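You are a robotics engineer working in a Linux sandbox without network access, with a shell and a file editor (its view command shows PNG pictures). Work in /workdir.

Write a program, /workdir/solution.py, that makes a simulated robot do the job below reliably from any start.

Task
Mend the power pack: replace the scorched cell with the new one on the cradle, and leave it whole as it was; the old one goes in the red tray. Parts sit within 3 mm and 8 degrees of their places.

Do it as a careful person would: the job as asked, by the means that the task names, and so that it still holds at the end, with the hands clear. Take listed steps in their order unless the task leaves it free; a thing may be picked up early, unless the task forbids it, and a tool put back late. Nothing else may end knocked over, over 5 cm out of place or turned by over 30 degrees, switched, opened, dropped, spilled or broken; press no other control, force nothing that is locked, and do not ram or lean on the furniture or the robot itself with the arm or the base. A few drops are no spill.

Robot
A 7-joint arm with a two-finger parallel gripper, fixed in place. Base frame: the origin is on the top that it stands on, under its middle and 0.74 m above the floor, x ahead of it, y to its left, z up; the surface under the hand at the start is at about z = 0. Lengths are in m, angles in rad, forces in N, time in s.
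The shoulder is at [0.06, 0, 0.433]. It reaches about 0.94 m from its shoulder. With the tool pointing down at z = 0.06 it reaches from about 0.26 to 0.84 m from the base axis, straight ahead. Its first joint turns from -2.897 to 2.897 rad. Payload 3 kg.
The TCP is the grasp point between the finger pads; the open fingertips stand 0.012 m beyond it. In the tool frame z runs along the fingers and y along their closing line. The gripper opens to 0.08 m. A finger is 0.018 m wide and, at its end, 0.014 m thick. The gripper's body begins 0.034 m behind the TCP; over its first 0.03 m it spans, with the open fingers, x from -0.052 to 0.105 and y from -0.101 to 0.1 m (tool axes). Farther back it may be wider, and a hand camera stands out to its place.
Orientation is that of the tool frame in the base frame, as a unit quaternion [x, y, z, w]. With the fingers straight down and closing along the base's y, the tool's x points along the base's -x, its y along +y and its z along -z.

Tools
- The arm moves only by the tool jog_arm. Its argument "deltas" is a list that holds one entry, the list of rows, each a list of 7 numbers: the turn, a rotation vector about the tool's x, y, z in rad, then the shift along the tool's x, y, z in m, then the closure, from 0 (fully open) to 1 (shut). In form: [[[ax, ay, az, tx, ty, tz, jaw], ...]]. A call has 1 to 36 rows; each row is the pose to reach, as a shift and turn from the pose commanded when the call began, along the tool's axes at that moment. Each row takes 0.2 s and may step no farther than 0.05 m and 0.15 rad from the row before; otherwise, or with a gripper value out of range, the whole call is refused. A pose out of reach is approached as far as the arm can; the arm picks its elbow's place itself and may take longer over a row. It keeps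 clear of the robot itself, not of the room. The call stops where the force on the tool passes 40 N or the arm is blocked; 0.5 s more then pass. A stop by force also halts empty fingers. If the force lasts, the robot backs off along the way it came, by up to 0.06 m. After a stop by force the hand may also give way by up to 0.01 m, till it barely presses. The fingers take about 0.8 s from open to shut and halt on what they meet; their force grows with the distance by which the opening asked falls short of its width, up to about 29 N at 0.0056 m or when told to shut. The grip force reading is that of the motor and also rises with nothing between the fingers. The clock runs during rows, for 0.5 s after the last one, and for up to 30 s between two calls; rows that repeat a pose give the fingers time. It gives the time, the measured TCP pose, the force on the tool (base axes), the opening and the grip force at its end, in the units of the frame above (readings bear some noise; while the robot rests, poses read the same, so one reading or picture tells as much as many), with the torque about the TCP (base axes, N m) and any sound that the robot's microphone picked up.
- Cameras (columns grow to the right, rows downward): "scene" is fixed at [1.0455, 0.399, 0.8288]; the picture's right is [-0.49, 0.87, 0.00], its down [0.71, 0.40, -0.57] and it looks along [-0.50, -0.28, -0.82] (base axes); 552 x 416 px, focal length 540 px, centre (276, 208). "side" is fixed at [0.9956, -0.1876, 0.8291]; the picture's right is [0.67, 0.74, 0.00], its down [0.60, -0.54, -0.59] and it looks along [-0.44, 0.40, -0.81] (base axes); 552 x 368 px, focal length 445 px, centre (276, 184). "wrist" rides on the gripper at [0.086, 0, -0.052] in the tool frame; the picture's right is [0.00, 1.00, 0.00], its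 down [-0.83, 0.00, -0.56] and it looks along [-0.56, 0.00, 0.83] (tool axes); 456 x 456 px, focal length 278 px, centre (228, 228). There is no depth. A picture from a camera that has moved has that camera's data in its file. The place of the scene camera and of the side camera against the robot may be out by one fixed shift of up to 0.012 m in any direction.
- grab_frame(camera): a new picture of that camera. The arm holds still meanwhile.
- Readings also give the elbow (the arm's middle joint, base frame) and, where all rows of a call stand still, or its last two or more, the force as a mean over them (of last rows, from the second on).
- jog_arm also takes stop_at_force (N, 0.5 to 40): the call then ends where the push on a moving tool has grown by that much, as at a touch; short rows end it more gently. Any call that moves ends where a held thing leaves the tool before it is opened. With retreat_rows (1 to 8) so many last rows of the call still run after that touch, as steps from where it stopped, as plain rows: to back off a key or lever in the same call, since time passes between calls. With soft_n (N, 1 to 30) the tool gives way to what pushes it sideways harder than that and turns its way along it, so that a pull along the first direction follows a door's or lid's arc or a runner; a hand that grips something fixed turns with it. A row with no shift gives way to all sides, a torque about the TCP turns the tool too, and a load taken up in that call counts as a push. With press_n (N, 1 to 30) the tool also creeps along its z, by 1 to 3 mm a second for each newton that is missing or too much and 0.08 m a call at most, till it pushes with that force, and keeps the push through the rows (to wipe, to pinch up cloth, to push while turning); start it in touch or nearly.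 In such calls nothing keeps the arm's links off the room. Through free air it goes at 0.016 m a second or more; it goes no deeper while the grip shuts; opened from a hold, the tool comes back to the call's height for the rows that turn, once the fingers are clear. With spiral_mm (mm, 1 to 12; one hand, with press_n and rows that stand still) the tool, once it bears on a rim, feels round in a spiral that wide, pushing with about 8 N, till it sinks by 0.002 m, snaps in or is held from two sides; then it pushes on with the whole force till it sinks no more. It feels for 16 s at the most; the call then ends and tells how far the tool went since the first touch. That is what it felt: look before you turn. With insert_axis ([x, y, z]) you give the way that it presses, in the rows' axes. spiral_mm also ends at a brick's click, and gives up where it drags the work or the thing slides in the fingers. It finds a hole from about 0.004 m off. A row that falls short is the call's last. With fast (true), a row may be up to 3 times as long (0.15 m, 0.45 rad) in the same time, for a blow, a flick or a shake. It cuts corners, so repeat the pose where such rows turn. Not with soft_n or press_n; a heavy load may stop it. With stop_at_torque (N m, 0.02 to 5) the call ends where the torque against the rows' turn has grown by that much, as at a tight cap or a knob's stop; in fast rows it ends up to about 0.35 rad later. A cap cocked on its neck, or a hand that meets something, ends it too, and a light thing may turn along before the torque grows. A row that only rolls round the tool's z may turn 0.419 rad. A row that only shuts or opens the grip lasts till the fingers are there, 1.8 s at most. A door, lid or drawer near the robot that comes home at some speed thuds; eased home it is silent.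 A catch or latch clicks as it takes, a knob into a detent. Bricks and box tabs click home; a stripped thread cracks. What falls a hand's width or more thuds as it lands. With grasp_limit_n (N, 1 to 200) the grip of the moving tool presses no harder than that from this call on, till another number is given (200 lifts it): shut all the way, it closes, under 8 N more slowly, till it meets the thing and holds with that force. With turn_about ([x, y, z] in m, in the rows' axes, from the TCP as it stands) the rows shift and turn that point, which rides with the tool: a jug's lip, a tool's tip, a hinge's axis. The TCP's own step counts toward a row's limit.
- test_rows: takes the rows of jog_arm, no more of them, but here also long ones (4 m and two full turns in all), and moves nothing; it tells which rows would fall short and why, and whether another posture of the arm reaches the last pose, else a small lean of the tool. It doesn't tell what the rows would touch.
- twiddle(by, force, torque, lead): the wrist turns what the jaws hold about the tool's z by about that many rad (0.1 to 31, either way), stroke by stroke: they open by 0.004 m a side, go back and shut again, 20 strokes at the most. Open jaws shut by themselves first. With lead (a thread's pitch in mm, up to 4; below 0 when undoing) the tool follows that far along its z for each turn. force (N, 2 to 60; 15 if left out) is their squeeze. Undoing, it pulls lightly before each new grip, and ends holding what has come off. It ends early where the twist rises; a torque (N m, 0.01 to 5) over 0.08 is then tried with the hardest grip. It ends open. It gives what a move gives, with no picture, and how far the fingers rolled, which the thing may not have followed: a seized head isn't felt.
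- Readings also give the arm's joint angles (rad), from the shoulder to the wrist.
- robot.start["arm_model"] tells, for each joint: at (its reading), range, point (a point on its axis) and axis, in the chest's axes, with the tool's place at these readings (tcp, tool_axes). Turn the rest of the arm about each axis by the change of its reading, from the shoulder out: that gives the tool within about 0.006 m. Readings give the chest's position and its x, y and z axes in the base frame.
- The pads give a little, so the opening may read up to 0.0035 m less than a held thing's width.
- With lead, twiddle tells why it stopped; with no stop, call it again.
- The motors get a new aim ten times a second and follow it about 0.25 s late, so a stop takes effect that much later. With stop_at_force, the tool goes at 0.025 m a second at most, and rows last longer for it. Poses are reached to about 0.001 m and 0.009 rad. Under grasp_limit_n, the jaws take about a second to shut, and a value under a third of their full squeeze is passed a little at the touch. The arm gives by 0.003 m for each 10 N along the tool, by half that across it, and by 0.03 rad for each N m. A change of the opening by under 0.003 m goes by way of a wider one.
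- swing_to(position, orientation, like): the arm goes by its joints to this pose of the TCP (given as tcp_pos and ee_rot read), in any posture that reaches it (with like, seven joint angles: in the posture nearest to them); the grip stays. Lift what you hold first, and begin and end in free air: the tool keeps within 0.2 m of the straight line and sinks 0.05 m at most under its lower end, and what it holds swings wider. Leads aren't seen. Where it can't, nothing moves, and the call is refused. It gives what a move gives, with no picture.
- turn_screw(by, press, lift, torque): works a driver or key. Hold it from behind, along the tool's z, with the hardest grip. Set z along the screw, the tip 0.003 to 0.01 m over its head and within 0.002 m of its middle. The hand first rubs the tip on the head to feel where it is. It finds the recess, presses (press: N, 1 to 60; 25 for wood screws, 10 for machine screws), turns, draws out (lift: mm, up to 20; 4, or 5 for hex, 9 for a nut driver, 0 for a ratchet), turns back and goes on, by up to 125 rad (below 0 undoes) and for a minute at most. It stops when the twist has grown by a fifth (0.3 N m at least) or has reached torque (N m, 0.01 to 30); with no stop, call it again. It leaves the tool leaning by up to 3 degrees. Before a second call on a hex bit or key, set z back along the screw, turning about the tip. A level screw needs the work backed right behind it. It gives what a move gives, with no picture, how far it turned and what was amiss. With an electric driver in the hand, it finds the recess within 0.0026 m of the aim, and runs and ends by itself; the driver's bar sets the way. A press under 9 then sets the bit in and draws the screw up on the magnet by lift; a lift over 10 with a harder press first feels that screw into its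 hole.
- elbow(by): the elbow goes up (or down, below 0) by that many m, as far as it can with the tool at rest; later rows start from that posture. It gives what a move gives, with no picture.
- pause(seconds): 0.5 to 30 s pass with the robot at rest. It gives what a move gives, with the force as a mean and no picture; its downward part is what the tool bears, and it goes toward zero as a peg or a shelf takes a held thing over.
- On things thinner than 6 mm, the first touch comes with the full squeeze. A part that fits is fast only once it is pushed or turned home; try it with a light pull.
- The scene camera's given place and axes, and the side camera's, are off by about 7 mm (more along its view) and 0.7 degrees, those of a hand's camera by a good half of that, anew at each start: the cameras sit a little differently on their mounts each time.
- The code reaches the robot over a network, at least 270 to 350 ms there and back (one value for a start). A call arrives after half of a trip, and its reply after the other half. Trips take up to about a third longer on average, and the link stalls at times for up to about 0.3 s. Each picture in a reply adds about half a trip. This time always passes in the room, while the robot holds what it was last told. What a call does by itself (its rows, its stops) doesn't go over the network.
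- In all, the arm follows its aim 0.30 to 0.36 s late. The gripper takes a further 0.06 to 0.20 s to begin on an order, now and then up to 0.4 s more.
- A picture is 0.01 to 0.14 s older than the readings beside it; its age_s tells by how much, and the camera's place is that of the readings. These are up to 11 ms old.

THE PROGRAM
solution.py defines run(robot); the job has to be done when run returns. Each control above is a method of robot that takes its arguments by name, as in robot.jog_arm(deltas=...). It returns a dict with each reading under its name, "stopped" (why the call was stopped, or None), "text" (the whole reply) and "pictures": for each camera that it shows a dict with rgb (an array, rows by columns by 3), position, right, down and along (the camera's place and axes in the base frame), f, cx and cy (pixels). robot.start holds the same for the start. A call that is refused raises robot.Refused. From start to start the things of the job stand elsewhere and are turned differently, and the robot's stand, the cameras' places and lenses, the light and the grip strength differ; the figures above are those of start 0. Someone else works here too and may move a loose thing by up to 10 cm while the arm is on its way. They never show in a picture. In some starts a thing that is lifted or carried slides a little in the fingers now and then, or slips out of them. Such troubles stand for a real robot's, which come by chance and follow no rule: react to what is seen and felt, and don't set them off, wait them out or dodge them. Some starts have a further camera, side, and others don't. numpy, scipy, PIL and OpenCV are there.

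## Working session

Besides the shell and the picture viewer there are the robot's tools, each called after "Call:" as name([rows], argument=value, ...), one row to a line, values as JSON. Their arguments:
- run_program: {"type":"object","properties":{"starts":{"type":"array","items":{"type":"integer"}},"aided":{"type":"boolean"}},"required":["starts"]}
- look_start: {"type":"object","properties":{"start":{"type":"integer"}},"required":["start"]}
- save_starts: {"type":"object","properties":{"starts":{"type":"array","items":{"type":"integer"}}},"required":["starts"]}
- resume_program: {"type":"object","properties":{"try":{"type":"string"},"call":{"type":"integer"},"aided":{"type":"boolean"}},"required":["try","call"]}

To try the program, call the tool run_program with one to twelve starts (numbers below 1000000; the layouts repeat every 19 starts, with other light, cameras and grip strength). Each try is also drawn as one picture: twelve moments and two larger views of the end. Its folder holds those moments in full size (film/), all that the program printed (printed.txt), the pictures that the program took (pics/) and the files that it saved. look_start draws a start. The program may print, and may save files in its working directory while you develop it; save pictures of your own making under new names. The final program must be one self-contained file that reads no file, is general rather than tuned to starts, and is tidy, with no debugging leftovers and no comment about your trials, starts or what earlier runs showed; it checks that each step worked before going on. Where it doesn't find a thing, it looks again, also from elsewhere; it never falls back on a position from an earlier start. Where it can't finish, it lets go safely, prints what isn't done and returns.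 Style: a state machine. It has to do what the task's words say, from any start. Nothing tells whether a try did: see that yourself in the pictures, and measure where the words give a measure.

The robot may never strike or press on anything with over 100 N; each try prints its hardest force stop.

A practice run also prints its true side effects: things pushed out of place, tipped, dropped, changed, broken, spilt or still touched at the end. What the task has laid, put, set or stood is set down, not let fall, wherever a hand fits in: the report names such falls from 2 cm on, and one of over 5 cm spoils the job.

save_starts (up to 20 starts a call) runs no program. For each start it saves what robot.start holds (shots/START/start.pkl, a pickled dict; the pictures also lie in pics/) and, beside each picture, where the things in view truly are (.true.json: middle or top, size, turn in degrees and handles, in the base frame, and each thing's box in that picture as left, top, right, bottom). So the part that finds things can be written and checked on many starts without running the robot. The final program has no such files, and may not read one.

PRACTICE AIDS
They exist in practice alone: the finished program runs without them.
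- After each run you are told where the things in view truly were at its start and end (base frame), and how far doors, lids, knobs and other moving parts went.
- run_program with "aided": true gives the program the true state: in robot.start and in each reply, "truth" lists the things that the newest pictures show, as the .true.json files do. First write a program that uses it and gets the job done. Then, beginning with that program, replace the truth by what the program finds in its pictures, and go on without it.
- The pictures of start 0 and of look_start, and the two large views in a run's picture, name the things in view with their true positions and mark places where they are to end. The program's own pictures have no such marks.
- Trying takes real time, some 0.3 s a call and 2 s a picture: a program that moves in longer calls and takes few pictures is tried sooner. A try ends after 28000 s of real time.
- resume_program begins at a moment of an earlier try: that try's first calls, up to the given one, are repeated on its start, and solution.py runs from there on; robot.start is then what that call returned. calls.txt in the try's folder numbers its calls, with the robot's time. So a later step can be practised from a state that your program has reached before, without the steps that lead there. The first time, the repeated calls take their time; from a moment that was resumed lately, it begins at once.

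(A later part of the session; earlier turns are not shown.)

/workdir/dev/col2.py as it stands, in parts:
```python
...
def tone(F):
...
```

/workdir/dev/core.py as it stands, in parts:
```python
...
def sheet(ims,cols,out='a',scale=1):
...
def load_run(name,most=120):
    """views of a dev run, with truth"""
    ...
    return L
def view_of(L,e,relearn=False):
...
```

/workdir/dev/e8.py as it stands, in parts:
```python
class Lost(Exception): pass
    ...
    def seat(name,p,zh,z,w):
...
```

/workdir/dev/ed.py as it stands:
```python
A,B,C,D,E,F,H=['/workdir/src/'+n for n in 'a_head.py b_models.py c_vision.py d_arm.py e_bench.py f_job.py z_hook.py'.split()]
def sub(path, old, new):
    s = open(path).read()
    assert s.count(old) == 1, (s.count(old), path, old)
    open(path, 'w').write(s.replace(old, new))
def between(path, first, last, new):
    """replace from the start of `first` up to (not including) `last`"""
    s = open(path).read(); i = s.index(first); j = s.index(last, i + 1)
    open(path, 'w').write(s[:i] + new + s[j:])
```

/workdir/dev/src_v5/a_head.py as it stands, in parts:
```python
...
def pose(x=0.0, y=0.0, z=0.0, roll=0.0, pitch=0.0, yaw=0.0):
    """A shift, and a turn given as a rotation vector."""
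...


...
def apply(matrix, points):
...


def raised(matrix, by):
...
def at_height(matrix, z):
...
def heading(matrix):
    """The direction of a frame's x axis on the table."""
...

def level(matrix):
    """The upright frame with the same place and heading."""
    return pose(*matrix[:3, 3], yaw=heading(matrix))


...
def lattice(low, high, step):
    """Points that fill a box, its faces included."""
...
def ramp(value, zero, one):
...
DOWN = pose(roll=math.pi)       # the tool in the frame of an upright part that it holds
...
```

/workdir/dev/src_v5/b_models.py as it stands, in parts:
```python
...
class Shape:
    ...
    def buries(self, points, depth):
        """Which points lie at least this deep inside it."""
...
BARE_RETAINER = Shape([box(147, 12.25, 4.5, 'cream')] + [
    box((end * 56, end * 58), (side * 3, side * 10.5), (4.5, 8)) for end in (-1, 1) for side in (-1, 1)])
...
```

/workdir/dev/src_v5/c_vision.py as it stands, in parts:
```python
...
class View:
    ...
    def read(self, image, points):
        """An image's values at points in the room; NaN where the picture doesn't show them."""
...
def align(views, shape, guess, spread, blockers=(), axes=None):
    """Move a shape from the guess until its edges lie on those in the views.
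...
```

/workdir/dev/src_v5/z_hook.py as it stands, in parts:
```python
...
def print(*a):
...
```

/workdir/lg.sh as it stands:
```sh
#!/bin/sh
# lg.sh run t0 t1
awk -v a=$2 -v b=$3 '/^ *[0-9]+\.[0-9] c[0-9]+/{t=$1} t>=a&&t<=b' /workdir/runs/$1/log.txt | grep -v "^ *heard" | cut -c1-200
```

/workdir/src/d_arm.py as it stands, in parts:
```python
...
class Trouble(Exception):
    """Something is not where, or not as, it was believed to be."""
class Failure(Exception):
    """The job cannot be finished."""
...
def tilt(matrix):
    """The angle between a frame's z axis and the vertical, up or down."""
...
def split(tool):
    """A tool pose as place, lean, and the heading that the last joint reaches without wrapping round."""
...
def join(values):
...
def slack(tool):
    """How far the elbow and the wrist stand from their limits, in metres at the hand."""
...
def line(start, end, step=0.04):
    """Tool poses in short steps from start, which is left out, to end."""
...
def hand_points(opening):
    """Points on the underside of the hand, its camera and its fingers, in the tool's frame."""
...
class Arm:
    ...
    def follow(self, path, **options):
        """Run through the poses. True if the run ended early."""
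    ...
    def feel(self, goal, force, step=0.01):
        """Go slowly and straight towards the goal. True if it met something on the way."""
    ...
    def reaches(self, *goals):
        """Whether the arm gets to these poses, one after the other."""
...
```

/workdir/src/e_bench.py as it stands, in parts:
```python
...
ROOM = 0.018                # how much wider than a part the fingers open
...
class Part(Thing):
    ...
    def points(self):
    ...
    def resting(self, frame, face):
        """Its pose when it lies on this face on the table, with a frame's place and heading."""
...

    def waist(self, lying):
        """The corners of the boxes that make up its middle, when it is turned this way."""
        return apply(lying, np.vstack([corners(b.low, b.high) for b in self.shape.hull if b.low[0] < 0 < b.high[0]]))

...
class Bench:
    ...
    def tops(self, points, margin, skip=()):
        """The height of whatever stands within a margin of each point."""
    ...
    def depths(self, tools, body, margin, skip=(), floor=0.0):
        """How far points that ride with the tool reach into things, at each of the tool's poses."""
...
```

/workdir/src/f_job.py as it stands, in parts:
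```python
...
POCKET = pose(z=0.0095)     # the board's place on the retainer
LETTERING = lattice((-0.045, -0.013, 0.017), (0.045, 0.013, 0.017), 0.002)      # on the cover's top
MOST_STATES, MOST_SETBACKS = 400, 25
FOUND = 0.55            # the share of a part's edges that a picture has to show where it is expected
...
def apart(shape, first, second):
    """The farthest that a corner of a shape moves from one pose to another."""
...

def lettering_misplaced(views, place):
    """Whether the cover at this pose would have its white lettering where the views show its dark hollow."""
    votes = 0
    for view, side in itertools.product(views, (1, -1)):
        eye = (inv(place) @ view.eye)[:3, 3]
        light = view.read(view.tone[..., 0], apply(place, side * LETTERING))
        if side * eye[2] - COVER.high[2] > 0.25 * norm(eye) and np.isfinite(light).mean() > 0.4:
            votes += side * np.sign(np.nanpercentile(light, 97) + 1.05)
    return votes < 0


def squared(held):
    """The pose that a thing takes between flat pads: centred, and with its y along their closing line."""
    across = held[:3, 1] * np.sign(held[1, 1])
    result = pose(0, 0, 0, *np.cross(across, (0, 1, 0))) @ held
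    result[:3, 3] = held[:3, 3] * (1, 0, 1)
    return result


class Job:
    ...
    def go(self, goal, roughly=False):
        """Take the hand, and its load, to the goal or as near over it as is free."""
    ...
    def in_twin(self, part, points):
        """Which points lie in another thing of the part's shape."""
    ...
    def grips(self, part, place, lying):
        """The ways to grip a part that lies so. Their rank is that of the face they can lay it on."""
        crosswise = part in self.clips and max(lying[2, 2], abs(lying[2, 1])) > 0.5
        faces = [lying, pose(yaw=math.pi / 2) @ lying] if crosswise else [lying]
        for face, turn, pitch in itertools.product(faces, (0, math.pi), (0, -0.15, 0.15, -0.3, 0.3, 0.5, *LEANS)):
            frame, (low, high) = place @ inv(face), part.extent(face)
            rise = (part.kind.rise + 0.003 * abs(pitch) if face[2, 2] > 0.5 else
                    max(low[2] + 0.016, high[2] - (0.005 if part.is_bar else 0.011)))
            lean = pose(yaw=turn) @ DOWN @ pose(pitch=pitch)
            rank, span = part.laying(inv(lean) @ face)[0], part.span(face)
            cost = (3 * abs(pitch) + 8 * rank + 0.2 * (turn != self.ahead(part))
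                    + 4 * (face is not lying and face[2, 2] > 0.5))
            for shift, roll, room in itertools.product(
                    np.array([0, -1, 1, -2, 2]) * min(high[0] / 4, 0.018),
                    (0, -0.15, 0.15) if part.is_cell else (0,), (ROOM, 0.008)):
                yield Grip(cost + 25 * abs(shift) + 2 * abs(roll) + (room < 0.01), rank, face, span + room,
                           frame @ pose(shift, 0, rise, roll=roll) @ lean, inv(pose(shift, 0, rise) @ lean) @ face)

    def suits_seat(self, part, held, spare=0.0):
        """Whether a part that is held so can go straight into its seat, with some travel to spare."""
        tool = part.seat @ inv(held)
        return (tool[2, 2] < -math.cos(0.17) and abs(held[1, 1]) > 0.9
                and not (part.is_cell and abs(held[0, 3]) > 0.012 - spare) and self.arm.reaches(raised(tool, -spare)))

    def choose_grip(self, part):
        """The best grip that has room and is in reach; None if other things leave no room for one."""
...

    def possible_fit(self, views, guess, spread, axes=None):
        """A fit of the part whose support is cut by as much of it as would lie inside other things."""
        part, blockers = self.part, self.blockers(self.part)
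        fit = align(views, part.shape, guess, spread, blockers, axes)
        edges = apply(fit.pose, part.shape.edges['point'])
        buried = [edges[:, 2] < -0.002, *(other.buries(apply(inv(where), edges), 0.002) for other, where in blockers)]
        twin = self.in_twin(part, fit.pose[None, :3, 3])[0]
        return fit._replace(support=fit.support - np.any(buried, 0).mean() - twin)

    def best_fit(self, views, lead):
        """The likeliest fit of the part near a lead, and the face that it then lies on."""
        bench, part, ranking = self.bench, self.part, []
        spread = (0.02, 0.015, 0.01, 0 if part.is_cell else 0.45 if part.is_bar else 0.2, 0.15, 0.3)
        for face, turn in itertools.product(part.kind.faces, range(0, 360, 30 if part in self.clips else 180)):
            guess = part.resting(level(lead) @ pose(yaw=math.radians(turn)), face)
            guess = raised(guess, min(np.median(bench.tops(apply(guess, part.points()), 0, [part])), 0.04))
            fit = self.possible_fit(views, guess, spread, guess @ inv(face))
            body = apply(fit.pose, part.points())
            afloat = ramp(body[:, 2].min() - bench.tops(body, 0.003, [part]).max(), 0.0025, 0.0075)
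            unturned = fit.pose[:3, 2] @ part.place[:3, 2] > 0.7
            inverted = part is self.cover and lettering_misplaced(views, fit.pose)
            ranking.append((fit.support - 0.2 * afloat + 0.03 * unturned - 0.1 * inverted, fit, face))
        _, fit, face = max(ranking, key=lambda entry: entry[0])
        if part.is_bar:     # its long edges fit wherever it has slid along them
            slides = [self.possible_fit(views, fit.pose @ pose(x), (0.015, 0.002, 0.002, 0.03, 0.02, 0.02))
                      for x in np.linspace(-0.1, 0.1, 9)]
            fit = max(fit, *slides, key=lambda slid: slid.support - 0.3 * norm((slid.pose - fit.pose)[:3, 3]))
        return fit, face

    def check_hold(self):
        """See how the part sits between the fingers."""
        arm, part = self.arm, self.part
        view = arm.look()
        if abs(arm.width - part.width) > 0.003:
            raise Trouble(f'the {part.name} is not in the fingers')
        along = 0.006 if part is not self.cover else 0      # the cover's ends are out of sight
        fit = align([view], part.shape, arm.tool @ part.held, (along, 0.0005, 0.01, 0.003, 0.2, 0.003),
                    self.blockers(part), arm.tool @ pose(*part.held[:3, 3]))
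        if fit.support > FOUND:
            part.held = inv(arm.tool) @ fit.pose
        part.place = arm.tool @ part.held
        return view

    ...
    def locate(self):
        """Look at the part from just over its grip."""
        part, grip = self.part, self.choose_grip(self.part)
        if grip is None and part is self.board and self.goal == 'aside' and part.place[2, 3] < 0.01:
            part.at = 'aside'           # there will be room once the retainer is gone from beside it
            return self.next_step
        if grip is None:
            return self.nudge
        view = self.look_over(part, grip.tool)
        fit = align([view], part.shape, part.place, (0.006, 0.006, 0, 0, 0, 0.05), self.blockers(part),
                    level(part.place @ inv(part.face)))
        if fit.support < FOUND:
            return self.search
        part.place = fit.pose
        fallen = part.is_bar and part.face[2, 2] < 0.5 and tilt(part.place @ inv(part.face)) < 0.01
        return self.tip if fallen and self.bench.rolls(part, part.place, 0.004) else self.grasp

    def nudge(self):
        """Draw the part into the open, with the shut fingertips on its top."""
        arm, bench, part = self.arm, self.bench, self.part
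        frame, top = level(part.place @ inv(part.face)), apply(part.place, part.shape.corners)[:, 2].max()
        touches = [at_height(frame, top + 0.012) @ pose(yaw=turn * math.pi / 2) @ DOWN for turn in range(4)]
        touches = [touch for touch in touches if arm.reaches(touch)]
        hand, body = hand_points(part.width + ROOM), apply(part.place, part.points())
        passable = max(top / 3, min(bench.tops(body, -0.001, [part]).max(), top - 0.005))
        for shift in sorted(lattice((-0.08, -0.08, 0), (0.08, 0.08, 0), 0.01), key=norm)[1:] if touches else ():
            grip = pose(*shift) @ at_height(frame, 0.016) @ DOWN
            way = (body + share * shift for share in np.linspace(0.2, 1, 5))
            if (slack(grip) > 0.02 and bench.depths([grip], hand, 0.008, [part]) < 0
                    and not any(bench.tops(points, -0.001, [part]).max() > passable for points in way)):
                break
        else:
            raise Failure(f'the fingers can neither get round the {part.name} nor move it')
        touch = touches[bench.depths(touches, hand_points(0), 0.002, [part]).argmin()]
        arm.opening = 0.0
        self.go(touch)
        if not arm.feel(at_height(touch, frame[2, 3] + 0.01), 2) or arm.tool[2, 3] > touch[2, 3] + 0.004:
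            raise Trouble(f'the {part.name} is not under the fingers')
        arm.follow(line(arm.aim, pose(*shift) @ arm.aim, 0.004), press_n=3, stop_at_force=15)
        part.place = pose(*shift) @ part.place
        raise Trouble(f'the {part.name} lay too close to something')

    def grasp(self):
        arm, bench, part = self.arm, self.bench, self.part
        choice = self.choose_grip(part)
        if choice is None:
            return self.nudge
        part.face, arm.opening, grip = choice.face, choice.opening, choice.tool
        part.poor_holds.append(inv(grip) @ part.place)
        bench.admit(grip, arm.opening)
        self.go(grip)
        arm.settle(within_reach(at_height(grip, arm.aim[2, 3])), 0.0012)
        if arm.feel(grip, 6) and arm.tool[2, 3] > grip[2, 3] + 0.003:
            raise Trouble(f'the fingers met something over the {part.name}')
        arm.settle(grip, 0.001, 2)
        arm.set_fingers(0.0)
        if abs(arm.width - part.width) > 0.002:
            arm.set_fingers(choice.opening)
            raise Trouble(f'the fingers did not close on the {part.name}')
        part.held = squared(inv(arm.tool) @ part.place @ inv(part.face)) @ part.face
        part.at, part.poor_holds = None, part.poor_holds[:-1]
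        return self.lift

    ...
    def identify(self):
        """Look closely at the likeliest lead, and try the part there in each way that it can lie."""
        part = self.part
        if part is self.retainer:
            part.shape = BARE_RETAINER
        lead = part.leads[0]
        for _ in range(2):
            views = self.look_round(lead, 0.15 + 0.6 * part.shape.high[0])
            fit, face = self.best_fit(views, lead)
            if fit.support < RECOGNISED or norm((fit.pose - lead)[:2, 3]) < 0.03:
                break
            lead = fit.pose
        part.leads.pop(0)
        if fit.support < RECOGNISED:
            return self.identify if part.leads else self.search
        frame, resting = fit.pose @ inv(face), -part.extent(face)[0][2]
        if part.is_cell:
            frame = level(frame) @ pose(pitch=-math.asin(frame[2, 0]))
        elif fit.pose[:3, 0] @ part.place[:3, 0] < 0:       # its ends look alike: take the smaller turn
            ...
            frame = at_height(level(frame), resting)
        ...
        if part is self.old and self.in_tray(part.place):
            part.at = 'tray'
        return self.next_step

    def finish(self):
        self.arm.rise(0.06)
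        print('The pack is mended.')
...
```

```bash
cd /workdir; cat dev/core.py; for s in 100 101 103 104 108 102; do ls runs/045_start$s/pics | tail -2; done; ./lg.sh 045_start101 140 420
```

```text
import glob,os,pickle,time,json
for _f in sorted(glob.glob('/workdir/src/[a-y]_*.py')): exec(compile(open(_f).read(),_f,'exec'))
from maps import truth
def tpose(t): return pose(*t['centre'],yaw=math.radians(t['yaw']))
def mm(v,n=1): return np.round(np.asarray(v,float)*1000,n).tolist()
def draw(view,items,blockers=(),scale=1,g=0.7,fingers=False):
    im=view.rgb if hasattr(view,'rgb') else np.repeat(view.contrast[...,:1],3,2)
    im=cv2.resize((255*(np.clip(im,0,255)/255.)**g).astype('u1')[:,:,::-1].copy(),None,fx=scale,fy=scale,interpolation=cv2.INTER_CUBIC)
    for k,(sh,pl) in enumerate(items):
        e=visible_edges(view,sh,pl,blockers)
        for u in view.project(apply(pl,e['point'])): cv2.circle(im,tuple(int(x) for x in np.round((u+.5)*scale-.5)),1,[(0,255,0),(0,0,255),(255,0,255),(255,255,0)][k%4],-1)
    if fingers:
        for b in finger_boxes(view.opening):
            c=np.array(list(itertools.product(*zip(b.low,b.high)))); h=cv2.convexHull((view.project(apply(view.tool,c))*scale).astype('i4')); cv2.polylines(im,[h],True,(0,255,255),1)
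    return im
def sheet(ims,cols,out='a',scale=1):
    H=max(i.shape[0] for i in ims);W=max(i.shape[1] for i in ims)
    ims=[cv2.copyMakeBorder(i,0,H-i.shape[0],0,W-i.shape[1],0) for i in ims]
    while len(ims)%cols: ims.append(ims[0]*0)
    im=np.vstack([np.hstack(ims[i:i+cols]) for i in range(0,len(ims),cols)])
    cv2.imwrite(f'/workdir/pics/{out}.png',cv2.resize(im,None,fx=scale,fy=scale,interpolation=cv2.INTER_AREA))
def mk(pic,cam,opening=None,**k):
    v=View(pic,cam,opening,**k); v.rgb=pic['rgb']; return v
def load_run(name,most=120):
    """views of a dev run, with truth"""
    d=f'/workdir/runs/{name}'; L=pickle.load(open(d+'/log.pkl','rb')); cam=Camera(); cam.mount=L['mount']
    fs=sorted(glob.glob(d+'/pics/*_wrist.png'),key=lambda f:int(os.path.basename(f).split('_')[0]))[1:]
    L['log']=[e for e in L['log'] if e['camera']=='wrist'][:most]
    for e,f in zip(L['log'],fs): e['file']=f
    L['cam']=cam; view_of(L,L['log'][0],True)
    return L
def view_of(L,e,relearn=False):
    j={k:(np.array(v) if isinstance(v,list) else v) for k,v in json.load(open(e['file'][:-3]+'json')).items()}; j['rgb']=cv2.imread(e['file'])[:,:,::-1].copy()
    return mk(j,L['cam'],e['width'],relearn=relearn)
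235_wrist.json
235_wrist.png
867_wrist.json
867_wrist.png
118_wrist.json
118_wrist.png
190_wrist.json
190_wrist.png
193_wrist.json
193_wrist.png
360_wrist.json
360_wrist.png
 142.0 c72 recover retainer aside
 143.6 c73 search retainer aside
      last (-1.2 -17.0 60.0 | -0 7 2)
      leads (-7.1 -68.0 0.0 | 0 0 2) (91.9 -70.8 0.0 | 0 0 2) (-106.1 -65.2 0.0 | 0 0 2) (-1.2 -17.0 4.5 | 0 0 2) (-19.5 160.0 0.0 | 0 0 316) (0.0 -0.0 31.5 | 0 0 0)
 155.7 c79 identify retainer aside
      fit#26 0.69 moved[2.2 0.7 0.7 76.5 2.4 -18.8] (-4.9 -67.3 5.2 | 77 2 -17) true-est[0.4 0.2 5.7 yaw -0.0 tilt 26]
      fit#26 0.70 moved[-3.7 0.5 4.6 -110.1 0.9 -18.8] (-3.4 -68.5 9.1 | -1 -172 3120) true-est[1.2 -1.4 1.8 yaw 180.0 tilt 26]
      fit#26 0.73 moved[-1.9 -3.4 0.7 934.6 -17.3 8.1] (-9.0 -68.7 8.9 | 2505 -20 -7) true-est[4.4 1.7 2.1 yaw -0.0 tilt 26]
      fit#26 0.74 moved[-0.7 0.4 -0.9 90.6 0.5 19.0] (-7.8 -68.5 8.9 | -3051 26 -1) true-est[3.3 1.4 2.1 yaw -0.0 tilt 26]
      fit#26 0.76 moved[-4.9 -0.1 0.7 -66.7 19.0 13.2] (-2.1 -68.1 7.3 | -18 -3121 -104) true-est[2.3 -1.0 3.7 yaw 179.6 tilt 26]
      fit#26 0.63 moved[-2.1 -0.6 -2.7 -33.7 -18.3 4.3] (49.9 -69.4 9.0 | -26 -3137 -157) true-est[54.4 -1.5 2.0 yaw 180.0 tilt 26]
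      fit#26 0.70 moved[1.6 -0.5 -2.1 -24.3 -19.2 4.8] (21.2 -68.9 8.9 | 26 3138 142) true-est[25.7 -1.4 2.1 yaw 180.0 tilt 26]
      fit#26 0.76 moved[1.1 -0.3 -1.7 -24.9 -18.8 4.8] (-3.2 -68.5 9.0 | -27 -3138 -143) true-est[1.3 -1.4 2.0 yaw 180.0 tilt 26]
      fit#26 0.74 moved[-16.3 -0.3 -1.5 -23.0 -19.3 4.9] (-10.8 -68.4 8.9 | 27 3138 140) true-est[-6.3 -1.4 2.1 yaw 180.0 tilt 26]
      fit#26 0.63 moved[10.5 -0.0 -0.5 -25.0 -20.1 5.4] (-62.6 -67.5 9.0 | 28 3137 144) true-est[-58.1 -1.5 2.0 yaw -180.0 tilt 26]
NOTE retainer lies (-4.8 -68.2 11.0 | 0 0 -17) tilt 26 [0.0, 0.022] -> next_step true-est[-1.3 1.4 3.0 yaw -0.0 tilt 26]
 172.6 c86 identify board aside
 192.7 c93 search board aside
      last (-3.2 -68.5 -1.5 | -3141 27 -0)
      leads (-3.2 -68.5 5.0 | 0 0 -17) (-15.2 -248.4 0.0 | 0 0 3030) (-54.2 -247.7 0.0 | 0 0 3030) (-120.4 -255.6 0.0 | 0 0 -17) (0.0 -28.0 41.0 | 0 0 0) (0.0 -0.0 41.0 | 0 0 0) (-3.6 -89.5 0.0 | 0 0 
 211.2 c100 identify board aside
 227.9 c107 identify board aside
      fit#38 0.67 moved[3.1 15.4 6.9 -102.3 6.2 -113.1] (-16.6 -232.7 -1.9 | 2 -3137 -161) true-est[-14.4 -155.0 6.9 yaw -179.0 tilt 180]
 247.8 c114 identify board aside
      fit#41 0.67 moved[3.0 14.9 4.5 -325.9 14.1 -112.2] (-55.5 -232.6 0.5 | -2 3096 509) true-est[-53.2 -154.8 4.5 yaw -179.0 tilt 180]
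      fit#41 0.66 moved[-3.8 -14.8 3.9 325.1 -17.9 -111.4] (-56.3 -232.6 1.1 | -2816 -0 -1) true-est[54.0 154.9 3.9 yaw 1.0 tilt 180]
 266.0 c121 identify board aside
      fit#44 0.71 moved[19.6 21.1 2.8 268.9 -0.9 17.3] (-100.4 -234.8 7.8 | 269 -3 1) true-est[98.1 157.1 -2.8 yaw 1.0 tilt 180]
      fit#44 0.72 moved[-13.1 -21.0 2.7 -267.9 -1.0 17.5] (-107.0 -234.8 7.7 | 2 419 -3113) true-est[-104.7 -157.1 -2.8 yaw -179.0 tilt 180]
      fit#44 0.63 moved[-0.9 -22.6 2.9 383.2 -0.8 -14.9] (-120.9 -232.9 2.1 | -2758 2 -3) true-est[118.2 155.5 2.9 yaw 1.1 tilt 180]
      fit#44 0.68 moved[0.7 22.6 6.8 -89.2 -0.3 -17.5] (-120.7 -233.0 -1.8 | -1 3137 140) true-est[-118.4 -155.2 6.7 yaw -179.0 tilt 180]
 284.4 c128 identify board aside
      fit#47 0.82 moved[6.2 1.4 -0.1 -0.9 -0.4 -3.4] (82.6 -13.5 12.2 | -8 41 4) true-est[-85.2 -63.9 -7.2 yaw 0.8 tilt 180]
 300.5 c134 identify board aside
 318.8 c141 identify board aside
      fit#53 0.88 moved[8.0 -12.1 -1.2 122.9 -0.7 -32.9] (4.6 -77.6 6.2 | -3019 -24 -1) true-est[-7.0 -0.1 -1.3 yaw 0.1 tilt 180]
      fit#53 0.93 moved[-0.6 11.8 -1.2 -112.4 3.8 -32.9] (-2.8 -77.7 6.2 | 25 -3134 -176) true-est[-0.4 0.0 -1.2 yaw -179.9 tilt 180]
      fit#53 0.74 moved[0.4 0.0 -0.1 -13.4 -2.7 -1.1] (21.8 -77.3 6.2 | 27 -3135 -198) true-est[24.2 0.0 -1.3 yaw -180.0 tilt 180]
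      fit#53 0.93 moved[0.0 0.0 -0.0 -0.9 -0.0 0.0] (-2.8 -77.7 6.2 | 25 -3134 -178) true-est[-0.4 0.0 -1.2 yaw -179.9 tilt 180]
 337.9 c148 identify board aside
 356.9 c155 identify board aside
 375.4 c162 search board aside
      last (-3.2 -68.5 5.0 | 0 0 -17)
      leads
 375.4 c162 locate retainer aside
 375.4 c162 nudge retainer aside
      touch 2 at -0.8 0.1 13.0 from goal
Setback: the retainer is not under the fingers.
 386.3 c164 recover retainer aside
 387.9 c165 identify retainer aside
      fit#62 0.69 moved[-2.1 1.3 0.5 83.7 3.0 0.1] (-5.3 -67.2 5.0 | 84 2 -17) true-est[0.8 0.1 6.0 yaw -0.0 tilt 26]
      fit#62 0.70 moved[0.3 -0.0 4.5 -112.2 -0.2 0.0] (-3.5 -68.5 9.0 | -1 -175 3120) true-est[1.0 -1.4 2.0 yaw 180.0 tilt 26]
      fit#62 0.75 moved[0.2 -0.0 -0.9 106.6 -1.0 -0.0] (-3.0 -68.5 8.9 | -3035 26 0) true-est[-1.5 1.4 2.1 yaw -0.0 tilt 26]
      fit#62 0.75 moved[-0.2 0.0 -0.9 -105.0 1.0 -0.1] (-3.0 -68.5 8.9 | -26 -3137 -165) true-est[1.5 -1.4 2.1 yaw 180.0 tilt 26]
      fit#62 0.62 moved[-3.5 0.1 -0.3 -23.0 0.6 -0.2] (50.5 -69.4 9.1 | -26 -3135 -201) true-est[55.0 -1.4 1.8 yaw 180.0 tilt 26]
      fit#62 0.69 moved[-2.8 0.0 -0.2 -16.2 0.3 -0.1] (24.7 -69.0 9.1 | -26 -3135 -190) true-est[29.3 -1.4 1.9 yaw 180.0 tilt 26]
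      fit#62 0.75 moved[0.0 0.0 -0.1 -8.9 0.2 -0.0] (-3.1 -68.5 9.0 | -26 -3136 -179) true-est[1.5 -1.4 1.9 yaw 180.0 tilt 26]
      fit#62 0.71 moved[0.9 -0.0 -0.0 -1.5 -0.6 -0.0] (-28.9 -68.1 8.9 | 26 3137 167) true-est[-24.4 -1.4 2.0 yaw 180.0 tilt 26]
      fit#62 0.63 moved[7.2 0.0 -0.1 -5.2 -0.8 0.2] (-60.2 -67.6 9.0 | 27 3136 173) true-est[-55.7 -1.4 2.0 yaw 180.0 tilt 26]
 400.2 c171 identify board aside
```

```bash
cd /workdir/dev; cat > m1.py <<'EOF'
from core import *
import sys
ims=[]
for a in sys.argv[1:]:
    run,ns=a.split(':')
    L=load_run(run,900)
    for n in ns.split(','):
        e=[e for e in L['log'] if e['n']==int(n)][0]
        im=cv2.imread(e['file']); im=(255*(im/255.)**0.7).astype('u1')
        cv2.putText(im,f"{run[4:]} #{n} {e['state']} {e['part']}",(5,15),0,0.5,(0,255,255),1); ims.append(im)
sheet(ims,3)
EOF
for s in 100 103 104 108; do grep "fit#" ../runs/045_start$s/log.txt | tail -1 | cut -c1-30; done; python3 m1.py 045_start101:25,26 045_start103:26 045_start104:45 045_start108:44 045_start100:46
```

```text
      fit#59 0.81 moved[0.0 0.
      fit#29 0.60 moved[2.8 0.
      fit#48 0.76 moved[-15.1 
      fit#45 0.83 moved[0.0 0.
```

View /workdir/pics/a.png

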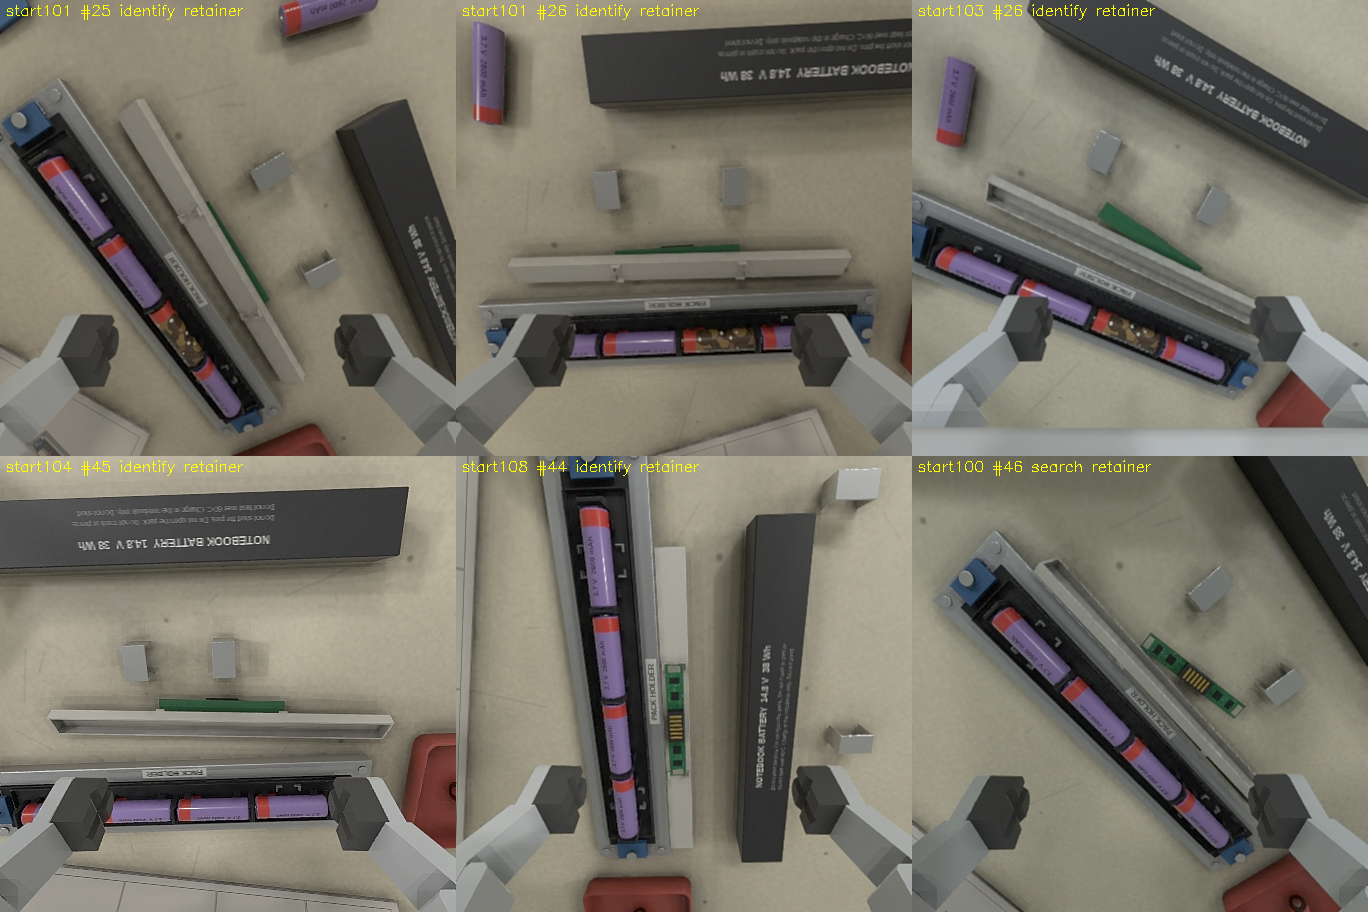

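```bash
cd /workdir; ./lg.sh 045_start109 100 128 | cut -c1-150 | tail -8;  ./lg.sh 045_start109 204 226; echo; ./lg.sh 045_start109 660 700; echo; ./lg.sh 045_start111 365 412 | grep -v "test_rows"; echo; ./lg.sh 045_start110 212 262
```

```text
      fit#23 0.90 moved[0.0 0.0 0.0 0.0 -0.0 -0.1] (-1.2 -1.3 36.7 | 4 -2330 -2105) true-est[-0.8 -0.9 -3.8 yaw 179.8 tilt 0]
      fit#23 0.82 moved[9.6 -0.1 0.0 -1.7 -0.2 2.9] (-35.7 -1.4 36.6 | 0 -2327 -2106) true-est[-35.3 -0.9 -3.7 yaw 179.9 tilt 0]
      fit#23 0.82 moved[-3.2 -0.1 0.0 -1.7 -0.1 3.6] (-48.0 -1.4 36.7 | -0 -2327 -2105) true-est[-47.6 -0.9 -3.7 yaw 179.9 tilt 0]
      fit#23 0.82 moved[13.1 0.2 0.0 -2.2 0.5 6.3] (-89.2 -1.5 36.8 | -3 -2325 -2104) true-est[-88.8 -0.9 -3.9 yaw 179.8 tilt 0]
      fit#23 0.80 moved[14.2 0.3 0.0 -2.5 0.4 6.3] (-115.3 -1.5 36.9 | -3 -2324 -2105) true-est[-115.0 -0.9 -4.0 yaw 179.8 tilt 0]
NOTE cover lies (0.4 0.9 33.0 | 0 0 -0) tilt 0 [0.016, 0.05] -> next_step true-est[0.8 0.9 -3.8 yaw -0.2 tilt 0]
 127.1 c54 locate cover aside
      fit#24 0.52 moved[1.9 0.2 -1.7 0.0 -0.0 -0.0] (0.7 -3.0 36.7 | -1672 -3 1) true-est[-1.0 2.7 -3.8 yaw -0.2 tilt 0]
 204.5 c84 locate cover aside
      fit#38 0.90 moved[2.0 -0.6 -0.1 -0.0 -0.4 1.8] (2.5 -2.1 35.1 | -242 3 3) true-est[-2.8 1.8 -2.1 yaw -0.2 tilt 0]
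 213.9 c86 grasp cover aside
Setback: the fingers did not close on the cover.
 225.1 c90 recover cover aside

 662.2 c276 locate new cell seat
      fit#100 0.87 moved[-0.6 0.3 0.0 0.0 0.0 5.8] (114.1 114.3 9.4 | -0 -0 -3012) true-est[0.5 0.6 -0.4 yaw -0.4 tilt 0]
 672.4 c279 grasp new cell seat
      q jog_arm [1.46, 0.78, -0.22, 2.29, 1.12, 0.17, -1.51] elbow [0.11, 0.28, 0.6]
      touch 6 at 0.5 0.1 3.1 from goal
Setback: the fingers met something over the new cell.
 679.6 c281 recover new cell seat
      q jog_arm [1.46, 0.78, -0.22, 2.29, 1.12, 0.17, -1.51] elbow [0.11, 0.28, 0.6]
 682.9 c283 identify new cell seat
      q jog_arm [1.94, 0.68, -0.74, 2.4, 1.39, 0.75, 0.35] elbow [0.03, 0.25, 0.64]
      q jog_arm [1.87, 0.71, -0.76, 2.35, 1.35, 0.78, 0.34] elbow [0.04, 0.26, 0.63]
      fit#103 0.96 moved[0.4 -0.2 -0.2 0.0 6.7 -3.1] (113.7 114.5 9.2 | 10 1 -3016) true-est[0.1 0.8 -0.2 yaw -0.2 tilt 0]
      fit#103 0.78 moved[2.1 0.2 -0.3 -0.0 15.2 1.6] (116.2 114.8 9.1 | -1 15 131) true-est[-2.6 -0.8 -0.1 yaw 179.5 tilt 0]

 366.2 c171 verify retainer seat
      fit#52 0.94 moved[0.2 0.1 1.3 0.0 7.3 -0.9] (0.2 0.1 32.8 | 0 7 -1) true-est[-0.8 0.5 0.2 yaw 0.1 tilt 0]
      fit#52 0.84 moved[-0.1 -0.0 0.7 0.0 0.0 -0.6] (0.1 0.1 41.7 | 0 0 -1) true-est[-0.8 0.5 -8.8 yaw 0.1 tilt 0]
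 369.0 c173 locate clip seat
      fit#53 0.74 moved[0.2 0.2 0.0 0.0 0.0 0.7] (70.2 -140.2 11.5 | 0 0 4) true-est[-0.0 -0.5 -0.6 yaw -0.2 tilt 0]
 373.7 c175 grasp clip seat
      held 0.1 -0.0 -7.3 -0.0 -3.7 0.0 w 0.0287
 382.2 c178 lift clip seat
      fit#54 0.66 moved[-0.3 0.0 0.6 -0.1 -23.3 0.0] (69.9 -140.2 31.8 | 2 -25 5) true-est[0.3 -0.5 -0.9 yaw -0.3 tilt 0]
 385.4 c181 carry clip seat
Setback: the clip needs a better grip.
 385.4 c181 recover clip aside
 385.4 c181 lift clip aside
      fit#55 0.66 moved[0.0 0.0 0.0 -0.2 0.5 -0.1] (70.0 -140.2 32.2 | 2 -25 5) true-est[0.2 -0.6 -0.3 yaw -0.3 tilt 0]
 389.4 c184 carry clip aside
 392.4 c185 set_down clip aside
      fit#56 0.66 moved[-0.0 0.0 -0.0 0.1 -0.9 0.1] (50.4 -139.9 31.2 | -6 -0 6) true-est[-0.0 0.6 -1.3 yaw -0.3 tilt 1]
      touch 3 at 0.4 0.2 12.9 from goal
 399.9 c190 locate clip seat
      fit#57 0.76 moved[-0.0 -0.1 0.0 0.0 0.0 -1.2] (50.4 -139.9 11.5 | 0 0 3) true-est[-0.8 -0.1 -0.6 yaw -0.1 tilt 0]
 403.9 c192 grasp clip seat
      held -1.1 -0.0 -7.7 -0.0 149.6 -0.0 w 0.0286

 216.7 c113 grasp new cell seat
      test_rows short None
      held 15.9 -0.0 -7.7 5.6 -0.9 -3141.6 w 0.0172
 227.2 c117 lift new cell seat
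      fit#35 0.98 moved[-0.2 -0.0 0.6 0.1 -12.9 -7.1] (184.6 -151.4 59.3 | -92 -150 1849) true-est[-0.2 -0.7 -0.3 yaw -0.2 tilt 1]
 229.0 c119 carry new cell seat
Setback: the new cell needs a better grip.
 229.0 c119 recover new cell aside
 229.0 c119 lift new cell aside
      fit#36 0.95 moved[-0.0 -0.0 0.0 0.0 0.4 -2.6] (185.7 -150.6 59.3 | -92 -150 1846) true-est[-0.1 -0.4 -1.3 yaw -0.1 tilt 1]
 230.9 c121 carry new cell aside
 241.9 c123 set_down new cell aside
      fit#37 0.95 moved[-0.1 0.0 -0.0 0.1 8.9 0.7] (-209.7 -119.4 30.5 | -2 13 -1) true-est[-0.3 -0.2 -0.5 yaw 0.1 tilt 9]
      touch 3 at 0.1 -0.1 12.9 from goal
 248.9 c128 identify new cell seat
      fit#40 0.95 moved[0.4 0.3 0.2 0.0 -0.1 2.6] (-209.8 -119.5 9.6 | -0 -0 1) true-est[-0.1 -0.1 -0.6 yaw -0.0 tilt 7]
      fit#40 0.79 moved[1.8 -0.3 0.5 0.0 42.4 2.0] (-212.0 -119.6 9.9 | 67 -0 -3141) true-est[-2.0 0.1 -0.9 yaw -180.0 tilt 7]
```

```bash
cd /workdir/dev; cat > m2.py <<'EOF'
from core import *
import sys
TOP = lattice((-0.13, -0.008, 0.0045), (0.13, 0.008, 0.0045), 0.004); TOP = TOP[abs(TOP[:,0])>0.066]
for run in sys.argv[1:]:
    L=load_run(run,900); es=[e for e in L['log'] if e['state']=='identify' and e['part']=='retainer']
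    seen=set()
    for i in range(0,min(len(es),30),3):
        grp=es[i:i+3]; ts=[t for e in grp for t in e['truth'] if t['name']=='cell retainer']
        if not ts: continue
        t=ts[0]
        if t['tilt'] in seen: continue
        seen.add(t['tilt'])
        views=[view_of(L,e) for e in grp]
        f=pose(*np.array(t['centre'])+L['offset'],yaw=math.radians(t['yaw']))
        fits=[align(views,BARE_RETAINER,f@pose(roll=s*math.radians(t['tilt']))@pose(z=-0.00175),(0.003,0.002,0.001,0.02,0.01,0.02)) for s in (1,-1)]
        fit=max(fits,key=lambda f:f.support); out=[]
        for view,side in itertools.product(views,(1,-1)):
            eye=(inv(fit.pose)@view.eye)[:3,3]; light=view.read(view.tone[...,0],apply(fit.pose,side*TOP))
            if side*eye[2]>0.25*norm(eye) and np.isfinite(light).mean()>0.3:
                out.append(('top' if side>0 else 'hol')+' %.2f '%(side*eye[2]/norm(eye))+'/'.join('%.2f'%v for v in np.nanpercentile(light,(15,50,85))))
        print(run[4:],t['tilt'],'%.2f'%fit.support,' | '.join(out))
EOF
python3 m2.py 045_start1{00,01,02,03,04,05,06,07,08,09,10,11} 2>&1 | cut -c1-200
```

```text
start100 0 0.76 top 0.91 0.09/0.14/0.19 | top 0.91 0.13/0.19/0.23 | top 0.90 0.06/0.12/0.17
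start100 114 0.89 hol 0.61 -0.57/-0.27/-0.07 | hol 0.77 -0.56/-0.20/-0.10
start101 26 0.94 top 0.92 -0.25/-0.18/-0.10 | top 0.72 -0.27/-0.19/-0.10 | top 0.62 -0.26/-0.16/-0.07
start102 152 0.95 hol 0.95 -0.57/-0.25/-0.15 | hol 0.74 -0.31/-0.18/-0.09 | hol 0.59 -0.36/-0.23/-0.12
start103 159 0.90 hol 0.99 -0.62/-0.37/-0.21 | hol 0.84 -0.57/-0.36/-0.22 | hol 0.68 -0.49/-0.39/-0.30
start104 152 0.95 hol 0.92 -0.63/-0.42/-0.28 | hol 0.70 -0.65/-0.47/-0.36 | hol 0.58 -0.77/-0.56/-0.42
start105 114 0.96 hol 0.30 -0.58/-0.51/-0.38 | hol 0.67 -0.54/-0.15/-0.07
start105 90 0.85 top 0.38 -1.28/-1.11/-0.91 | hol 0.37 -0.45/-0.37/-0.27
start105 0 0.80 top 0.92 0.14/0.17/0.18 | top 0.91 0.10/0.11/0.12 | top 0.90 0.10/0.14/0.15
start106 0 0.84 top 0.90 0.05/0.15/0.22 | top 0.92 0.10/0.18/0.23 | top 0.92 0.06/0.14/0.16
start107 152 0.89 hol 0.90 -0.66/-0.51/-0.36 | hol 0.68 -0.67/-0.52/-0.40 | hol 0.58 -0.73/-0.58/-0.44
start108 0 0.77 top 0.93 -0.01/0.08/0.13 | top 0.91 -0.03/0.03/0.14 | top 0.90 -0.06/0.07/0.10
start109 180 0.91 hol 0.91 -0.88/-0.21/0.10 | hol 0.91 -0.33/-0.14/0.11 | hol 0.91 -0.45/-0.12/0.13
start109 90 0.84 top 0.39 -0.94/-0.74/-0.58 | hol 0.36 -0.53/-0.46/-0.37
start109 0 0.85 top 0.91 0.11/0.13/0.18 | top 0.91 0.11/0.12/0.17 | top 0.91 0.09/0.11/0.15
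start110 180 0.90 hol 0.90 -0.66/-0.26/-0.10 | hol 0.92 -0.46/-0.22/-0.08 | hol 0.92 -0.47/-0.27/-0.08
start110 90 0.84 hol 0.28 -0.90/-0.76/-0.65 | top 0.41 -0.31/-0.21/-0.12
start110 0 0.77 top 0.90 0.12/0.17/0.25 | top 0.92 0.07/0.11/0.17 | top 0.93 0.05/0.07/0.09
start111 0 0.79 top 0.90 0.08/0.09/0.13 | top 0.91 0.05/0.08/0.12 | top 0.92 0.05/0.06/0.10
```

```bash
cd /workdir/dev; cat > e13.py <<'EOF'
from ed import *
sub(F, """LETTERING = lattice((-0.045, -0.013, 0.017), (0.045, 0.013, 0.017), 0.002)      # on the cover's top
""", """
# What tells a bar's top from its hollow underside: white lettering on the cover, no shadow on the retainer.
# Seen at least this steeply, such a percentile of these points is brighter than the threshold.
Top = namedtuple('Top', 'steepness percentile points threshold')
TOPS = {'cover': Top(0.25, 97, lattice((-0.045, -0.013, 0.017), (0.045, 0.013, 0.017), 0.002), -1.05),
        'retainer': Top(0.5, 15, np.vstack([lattice((x, -0.008, 0.0045), (x + 0.064, 0.008, 0.0045), 0.004)
                                            for x in (-0.13, 0.066)]), -0.29)}

""")
between(F, "def lettering_misplaced", "def squared", '''def top_misplaced(views, top, place):
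    """Whether a bar at this pose would have its top where the views show its hollow."""
    votes = 0
    for view, side in itertools.product(views, (1, -1)):
        eye = (inv(place) @ view.eye)[:3, 3]
        light = view.read(view.tone[..., 0], apply(place, side * top.points))
        if side * eye[2] - top.points[0, 2] > top.steepness * norm(eye) and np.isfinite(light).mean() > 0.4:
            votes += side * np.sign(np.nanpercentile(light, top.percentile) - top.threshold)
    return votes < 0


''')
sub(F, """            for shift, roll, room in itertools.product(
                    np.array([0, -1, 1, -2, 2]) * min(high[0] / 4, 0.018),
                    (0, -0.15, 0.15) if part.is_cell else (0,), (ROOM, 0.008)):
""", """            shifts = np.arange(-6, 7) * 0.018 if high[0] > 0.1 else np.arange(-2, 3) * high[0] / 4
            rolls = (0, -0.15, 0.15) if part.is_cell else (0, -bank(frame)) if tilt(frame) > 0.1 else (0,)
            for shift, roll, room in itertools.product(shifts, rolls, (ROOM, 0.008)):
""")
sub(A, '''def level(matrix):''', '''def bank(matrix):
    """How far a frame is rolled about its x axis."""
    return math.atan2(matrix[2, 1], matrix[2, 2])


def level(matrix):''')
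sub(F, """        return (tool[2, 2] < -math.cos(0.17) and abs(held[1, 1]) > 0.9
                and not (part.is_cell and abs(held[0, 3]) > 0.012 - spare) and self.arm.reaches(raised(tool, -spare)))
""", """        return (tool[2, 2] < -math.cos(0.17) and abs(held[1, 1]) > 0.9
                and abs(held[0, 3]) < (0.045 if part.is_bar else 0.012) - spare
                and self.arm.reaches(raised(tool, -spare)))
""")
between(F, "    def possible_fit", "    def check_hold", '''    def possible_fit(self, views, guess, spread, axes=None):
        """A fit of the part whose support is cut by as much of it as would lie inside other things."""
        part, blockers = self.part, self.blockers(self.part)
        fit = align(views, part.shape, guess, spread, blockers, axes)
        body = apply(fit.pose, part.shape.edges['point'] if fit.pose[2, 2] > 0.7 else part.points())
        buried = [body[:, 2] < -0.002, *(other.buries(apply(inv(where), body), 0.002) for other, where in blockers)]
        twin = self.in_twin(part, fit.pose[None, :3, 3])[0]
        return fit._replace(support=fit.support - np.any(buried, 0).mean() - twin)

    def best_fit(self, views, lead):
        """The likeliest fit of the part near a lead, and the face that it then lies on."""
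        bench, part, ranking = self.bench, self.part, []
        spread = (0.02, 0.015, 0.01, 0 if part.is_cell else 0.25, 0.15, 0.3)
        for face, lying in part.ways_to_lie():
            guess = part.resting(lead, lying)
            guess = raised(guess, min(np.median(bench.tops(apply(guess, part.points()), 0, [part])), 0.04))
            fit = self.possible_fit(views, guess, spread, level(guess @ inv(face)))
            body = apply(fit.pose, part.points())
            afloat = ramp(body[:, 2].min() - bench.tops(body, 0.003, [part]).max(), 0.0025, 0.0075)
            unturned = fit.pose[:3, 2] @ part.place[:3, 2] > 0.7
            inverted = part.name in TOPS and top_misplaced(views, TOPS[part.name], fit.pose)
            ranking.append((fit.support - 0.2 * afloat + 0.03 * unturned - 0.1 * inverted, fit, face))
        _, fit, face = max(ranking, key=lambda entry: entry[0])
        return (self.refit_bar(views, fit, face) if part.is_bar else fit), face

    def refit_bar(self, views, fit, face):
        """A bar's long edges tell little of how far it has slid along them, or of whether it lies flat."""
        slides = [self.possible_fit(views, fit.pose @ pose(x), (0.015, 0.002, 0.002, 0.03, 0.02, 0.02))
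                  for x in np.linspace(-0.1, 0.1, 9)]
        fit = max(fit, *slides, key=lambda slid: slid.support - 0.3 * norm((slid.pose - fit.pose)[:3, 3]))
        part, frame = self.part, level(fit.pose @ inv(face))
        flats = [self.possible_fit(views, flat, (0.004, 0.005, 0, 0, 0, 0.02), frame)
                 for flat in (part.resting(frame, face), at_height(frame, part.seat[2, 3] + 0.001) @ face)
                 if apart(part.shape, flat, fit.pose) < 0.012]
        return max([fit, *flats], key=lambda other: other.support + 0.04 * (other is not fit))

''')
sub(E, '''    def waist(self, lying):''', '''    def ways_to_lie(self):
        """Pairs of a face and a turn near it: a bar may lie propped up askew, a small part at any heading."""
        if self.is_bar:
            return [(pose(roll=round(step / 3) * math.pi / 2), pose(roll=step * math.pi / 6)) for step in range(12)]
        turns = np.radians(range(0, 360, 180 if self.is_cell else 30))
        return [(face, pose(yaw=turn) @ face) for face in self.kind.faces for turn in turns]

    def waist(self, lying):''')
sub(F, """        fit = align([view], part.shape, part.place, (0.006, 0.006, 0, 0, 0, 0.05), self.blockers(part),
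                    level(part.place @ inv(part.face)))
""", """        fit = align([view], part.shape, part.place, (0.006, 0.006, 0, 0, 0, 0.05), self.blockers(part),
                    level(part.place @ inv(part.face)))
""")
sub(F, """        if grip is None and part is self.board and self.goal == 'aside' and part.place[2, 3] < 0.01:
            part.at = 'aside'           # there will be room once the retainer is gone from beside it
            return self.next_step
""", "")
between(F, "    def nudge(self):", "    def grasp", '''    def nudge(self):
        """Draw the part into the open, with the shut fingertips on its top. A loose board may go along."""
        arm, bench, part = self.arm, self.bench, self.part
        loose = [part, self.board] if part is self.retainer and self.board.place is not None else [part]
        frame, body = level(part.place @ inv(part.face)), apply(part.place, part.points())
        top, hand = body[:, 2].max(), hand_points(part.width + 0.008)
        touches = [at_height(frame, top + 0.012) @ pose(yaw=turn * math.pi / 2) @ DOWN for turn in range(4)]
        touches = [touch for touch in touches if arm.reaches(touch)]
        grips = [grip.tool for grip in self.grips(part, part.resting(frame, part.face), part.face)
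                 if grip.face is part.face and grip.opening < part.width + 0.01 and tilt(grip.tool) < 0.01]
        passable = max(top / 3, min(bench.tops(body, -0.001, loose).max(), top - 0.005))
        for shift in sorted(lattice((-0.08, -0.08, 0), (0.08, 0.08, 0), 0.01), key=norm)[1:] if touches else ():
            way = (body + share * shift for share in np.linspace(0.2, 1, 5))
            tools = [tool for tool in (pose(*shift) @ grip for grip in grips) if slack(tool) > 0.02]
            if (tools and not any(bench.tops(points, -0.001, loose).max() > passable for points in way)
                    and bench.depths(tools, hand, 0.01, loose).min() < 0):
                break
        else:
            raise Failure(f'the fingers can neither get round the {part.name} nor move it')
        touch = touches[bench.depths(touches, hand_points(0), 0.002, [part]).argmin()]
        arm.opening = 0.0
        self.go(touch)
        if not arm.feel(at_height(touch, frame[2, 3] + 0.01), 2) or arm.tool[2, 3] > touch[2, 3] + 0.008:
            raise Trouble(f'the {part.name} is not under the fingers')
        arm.follow(line(arm.aim, pose(*shift) @ arm.aim, 0.004), press_n=3, stop_at_force=15)
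        part.place = pose(*shift) @ part.place
        for thing in loose:
            thing.at, thing.leads = None, [thing.place @ inv(thing.face)]
        raise Trouble(f'the {part.name} lay too close to something')

''')
sub(F, """        part.held = squared(inv(arm.tool) @ part.place @ inv(part.face)) @ part.face
""", """        frame = part.place @ inv(part.face)
        if part.is_bar and tilt(frame) > 0.15:      # it may be pinched by its edges
            self.goal, self.misses = 'aside', self.misses + 1
        part.held = squared(inv(arm.tool) @ frame) @ part.face
""")
sub(F, """            part.at = 'tray'
        return self.next_step
""", """            part.at = 'tray'
        if part is self.board and part.place[2, 3] < 0.009:     # on the table it is over nothing
            part.at = 'aside'
        return self.next_step
""")
EOF
python3 e13.py && cd .. && ./mk.sh dev; grep -n "lead" src/f_job.py
```

```text
1728 solution.py
244:    def best_fit(self, views, lead):
245:        """The likeliest fit of the part near a lead, and the face that it then lies on."""
249:            guess = part.resting(lead, lying)
292:                board.place, board.at, board.leads = pocket, None, [pocket]
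364:        self.new.leads = [raised(spot, 0.009) for _, spot in spots]
365:        self.new.place = self.new.leads[0]
379:        return self.identify if self.part.leads else self.locate
442:            thing.at, thing.leads = None, [thing.place @ inv(thing.face)]
510:            part.leads = [part.place]
527:        part.place, part.leads = tipped, [tipped]
545:                retainer.at, retainer.leads, self.goal = None, [retainer.place], 'aside'
589:        elif part.place is not None and not part.leads:
590:            part.leads = [part.place @ inv(part.face)]
596:        return self.identify if part.leads else self.search
621:            if all(norm((spot - lead)[:2, 3]) > 0.015 for lead in part.leads):
622:                part.leads.append(spot)
626:        """Look closely at the likeliest lead, and try the part there in each way that it can lie."""
630:        lead = part.leads[0]
632:            views = self.look_round(lead, 0.15 + 0.6 * part.shape.high[0])
633:            fit, face = self.best_fit(views, lead)
634:            if fit.support < RECOGNISED or norm((fit.pose - lead)[:2, 3]) < 0.03:
636:            lead = fit.pose
637:        part.leads.pop(0)
639:            return self.identify if part.leads else self.search
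647:        part.place, part.face, part.leads, self.searches = frame @ face, face, [], 0
```

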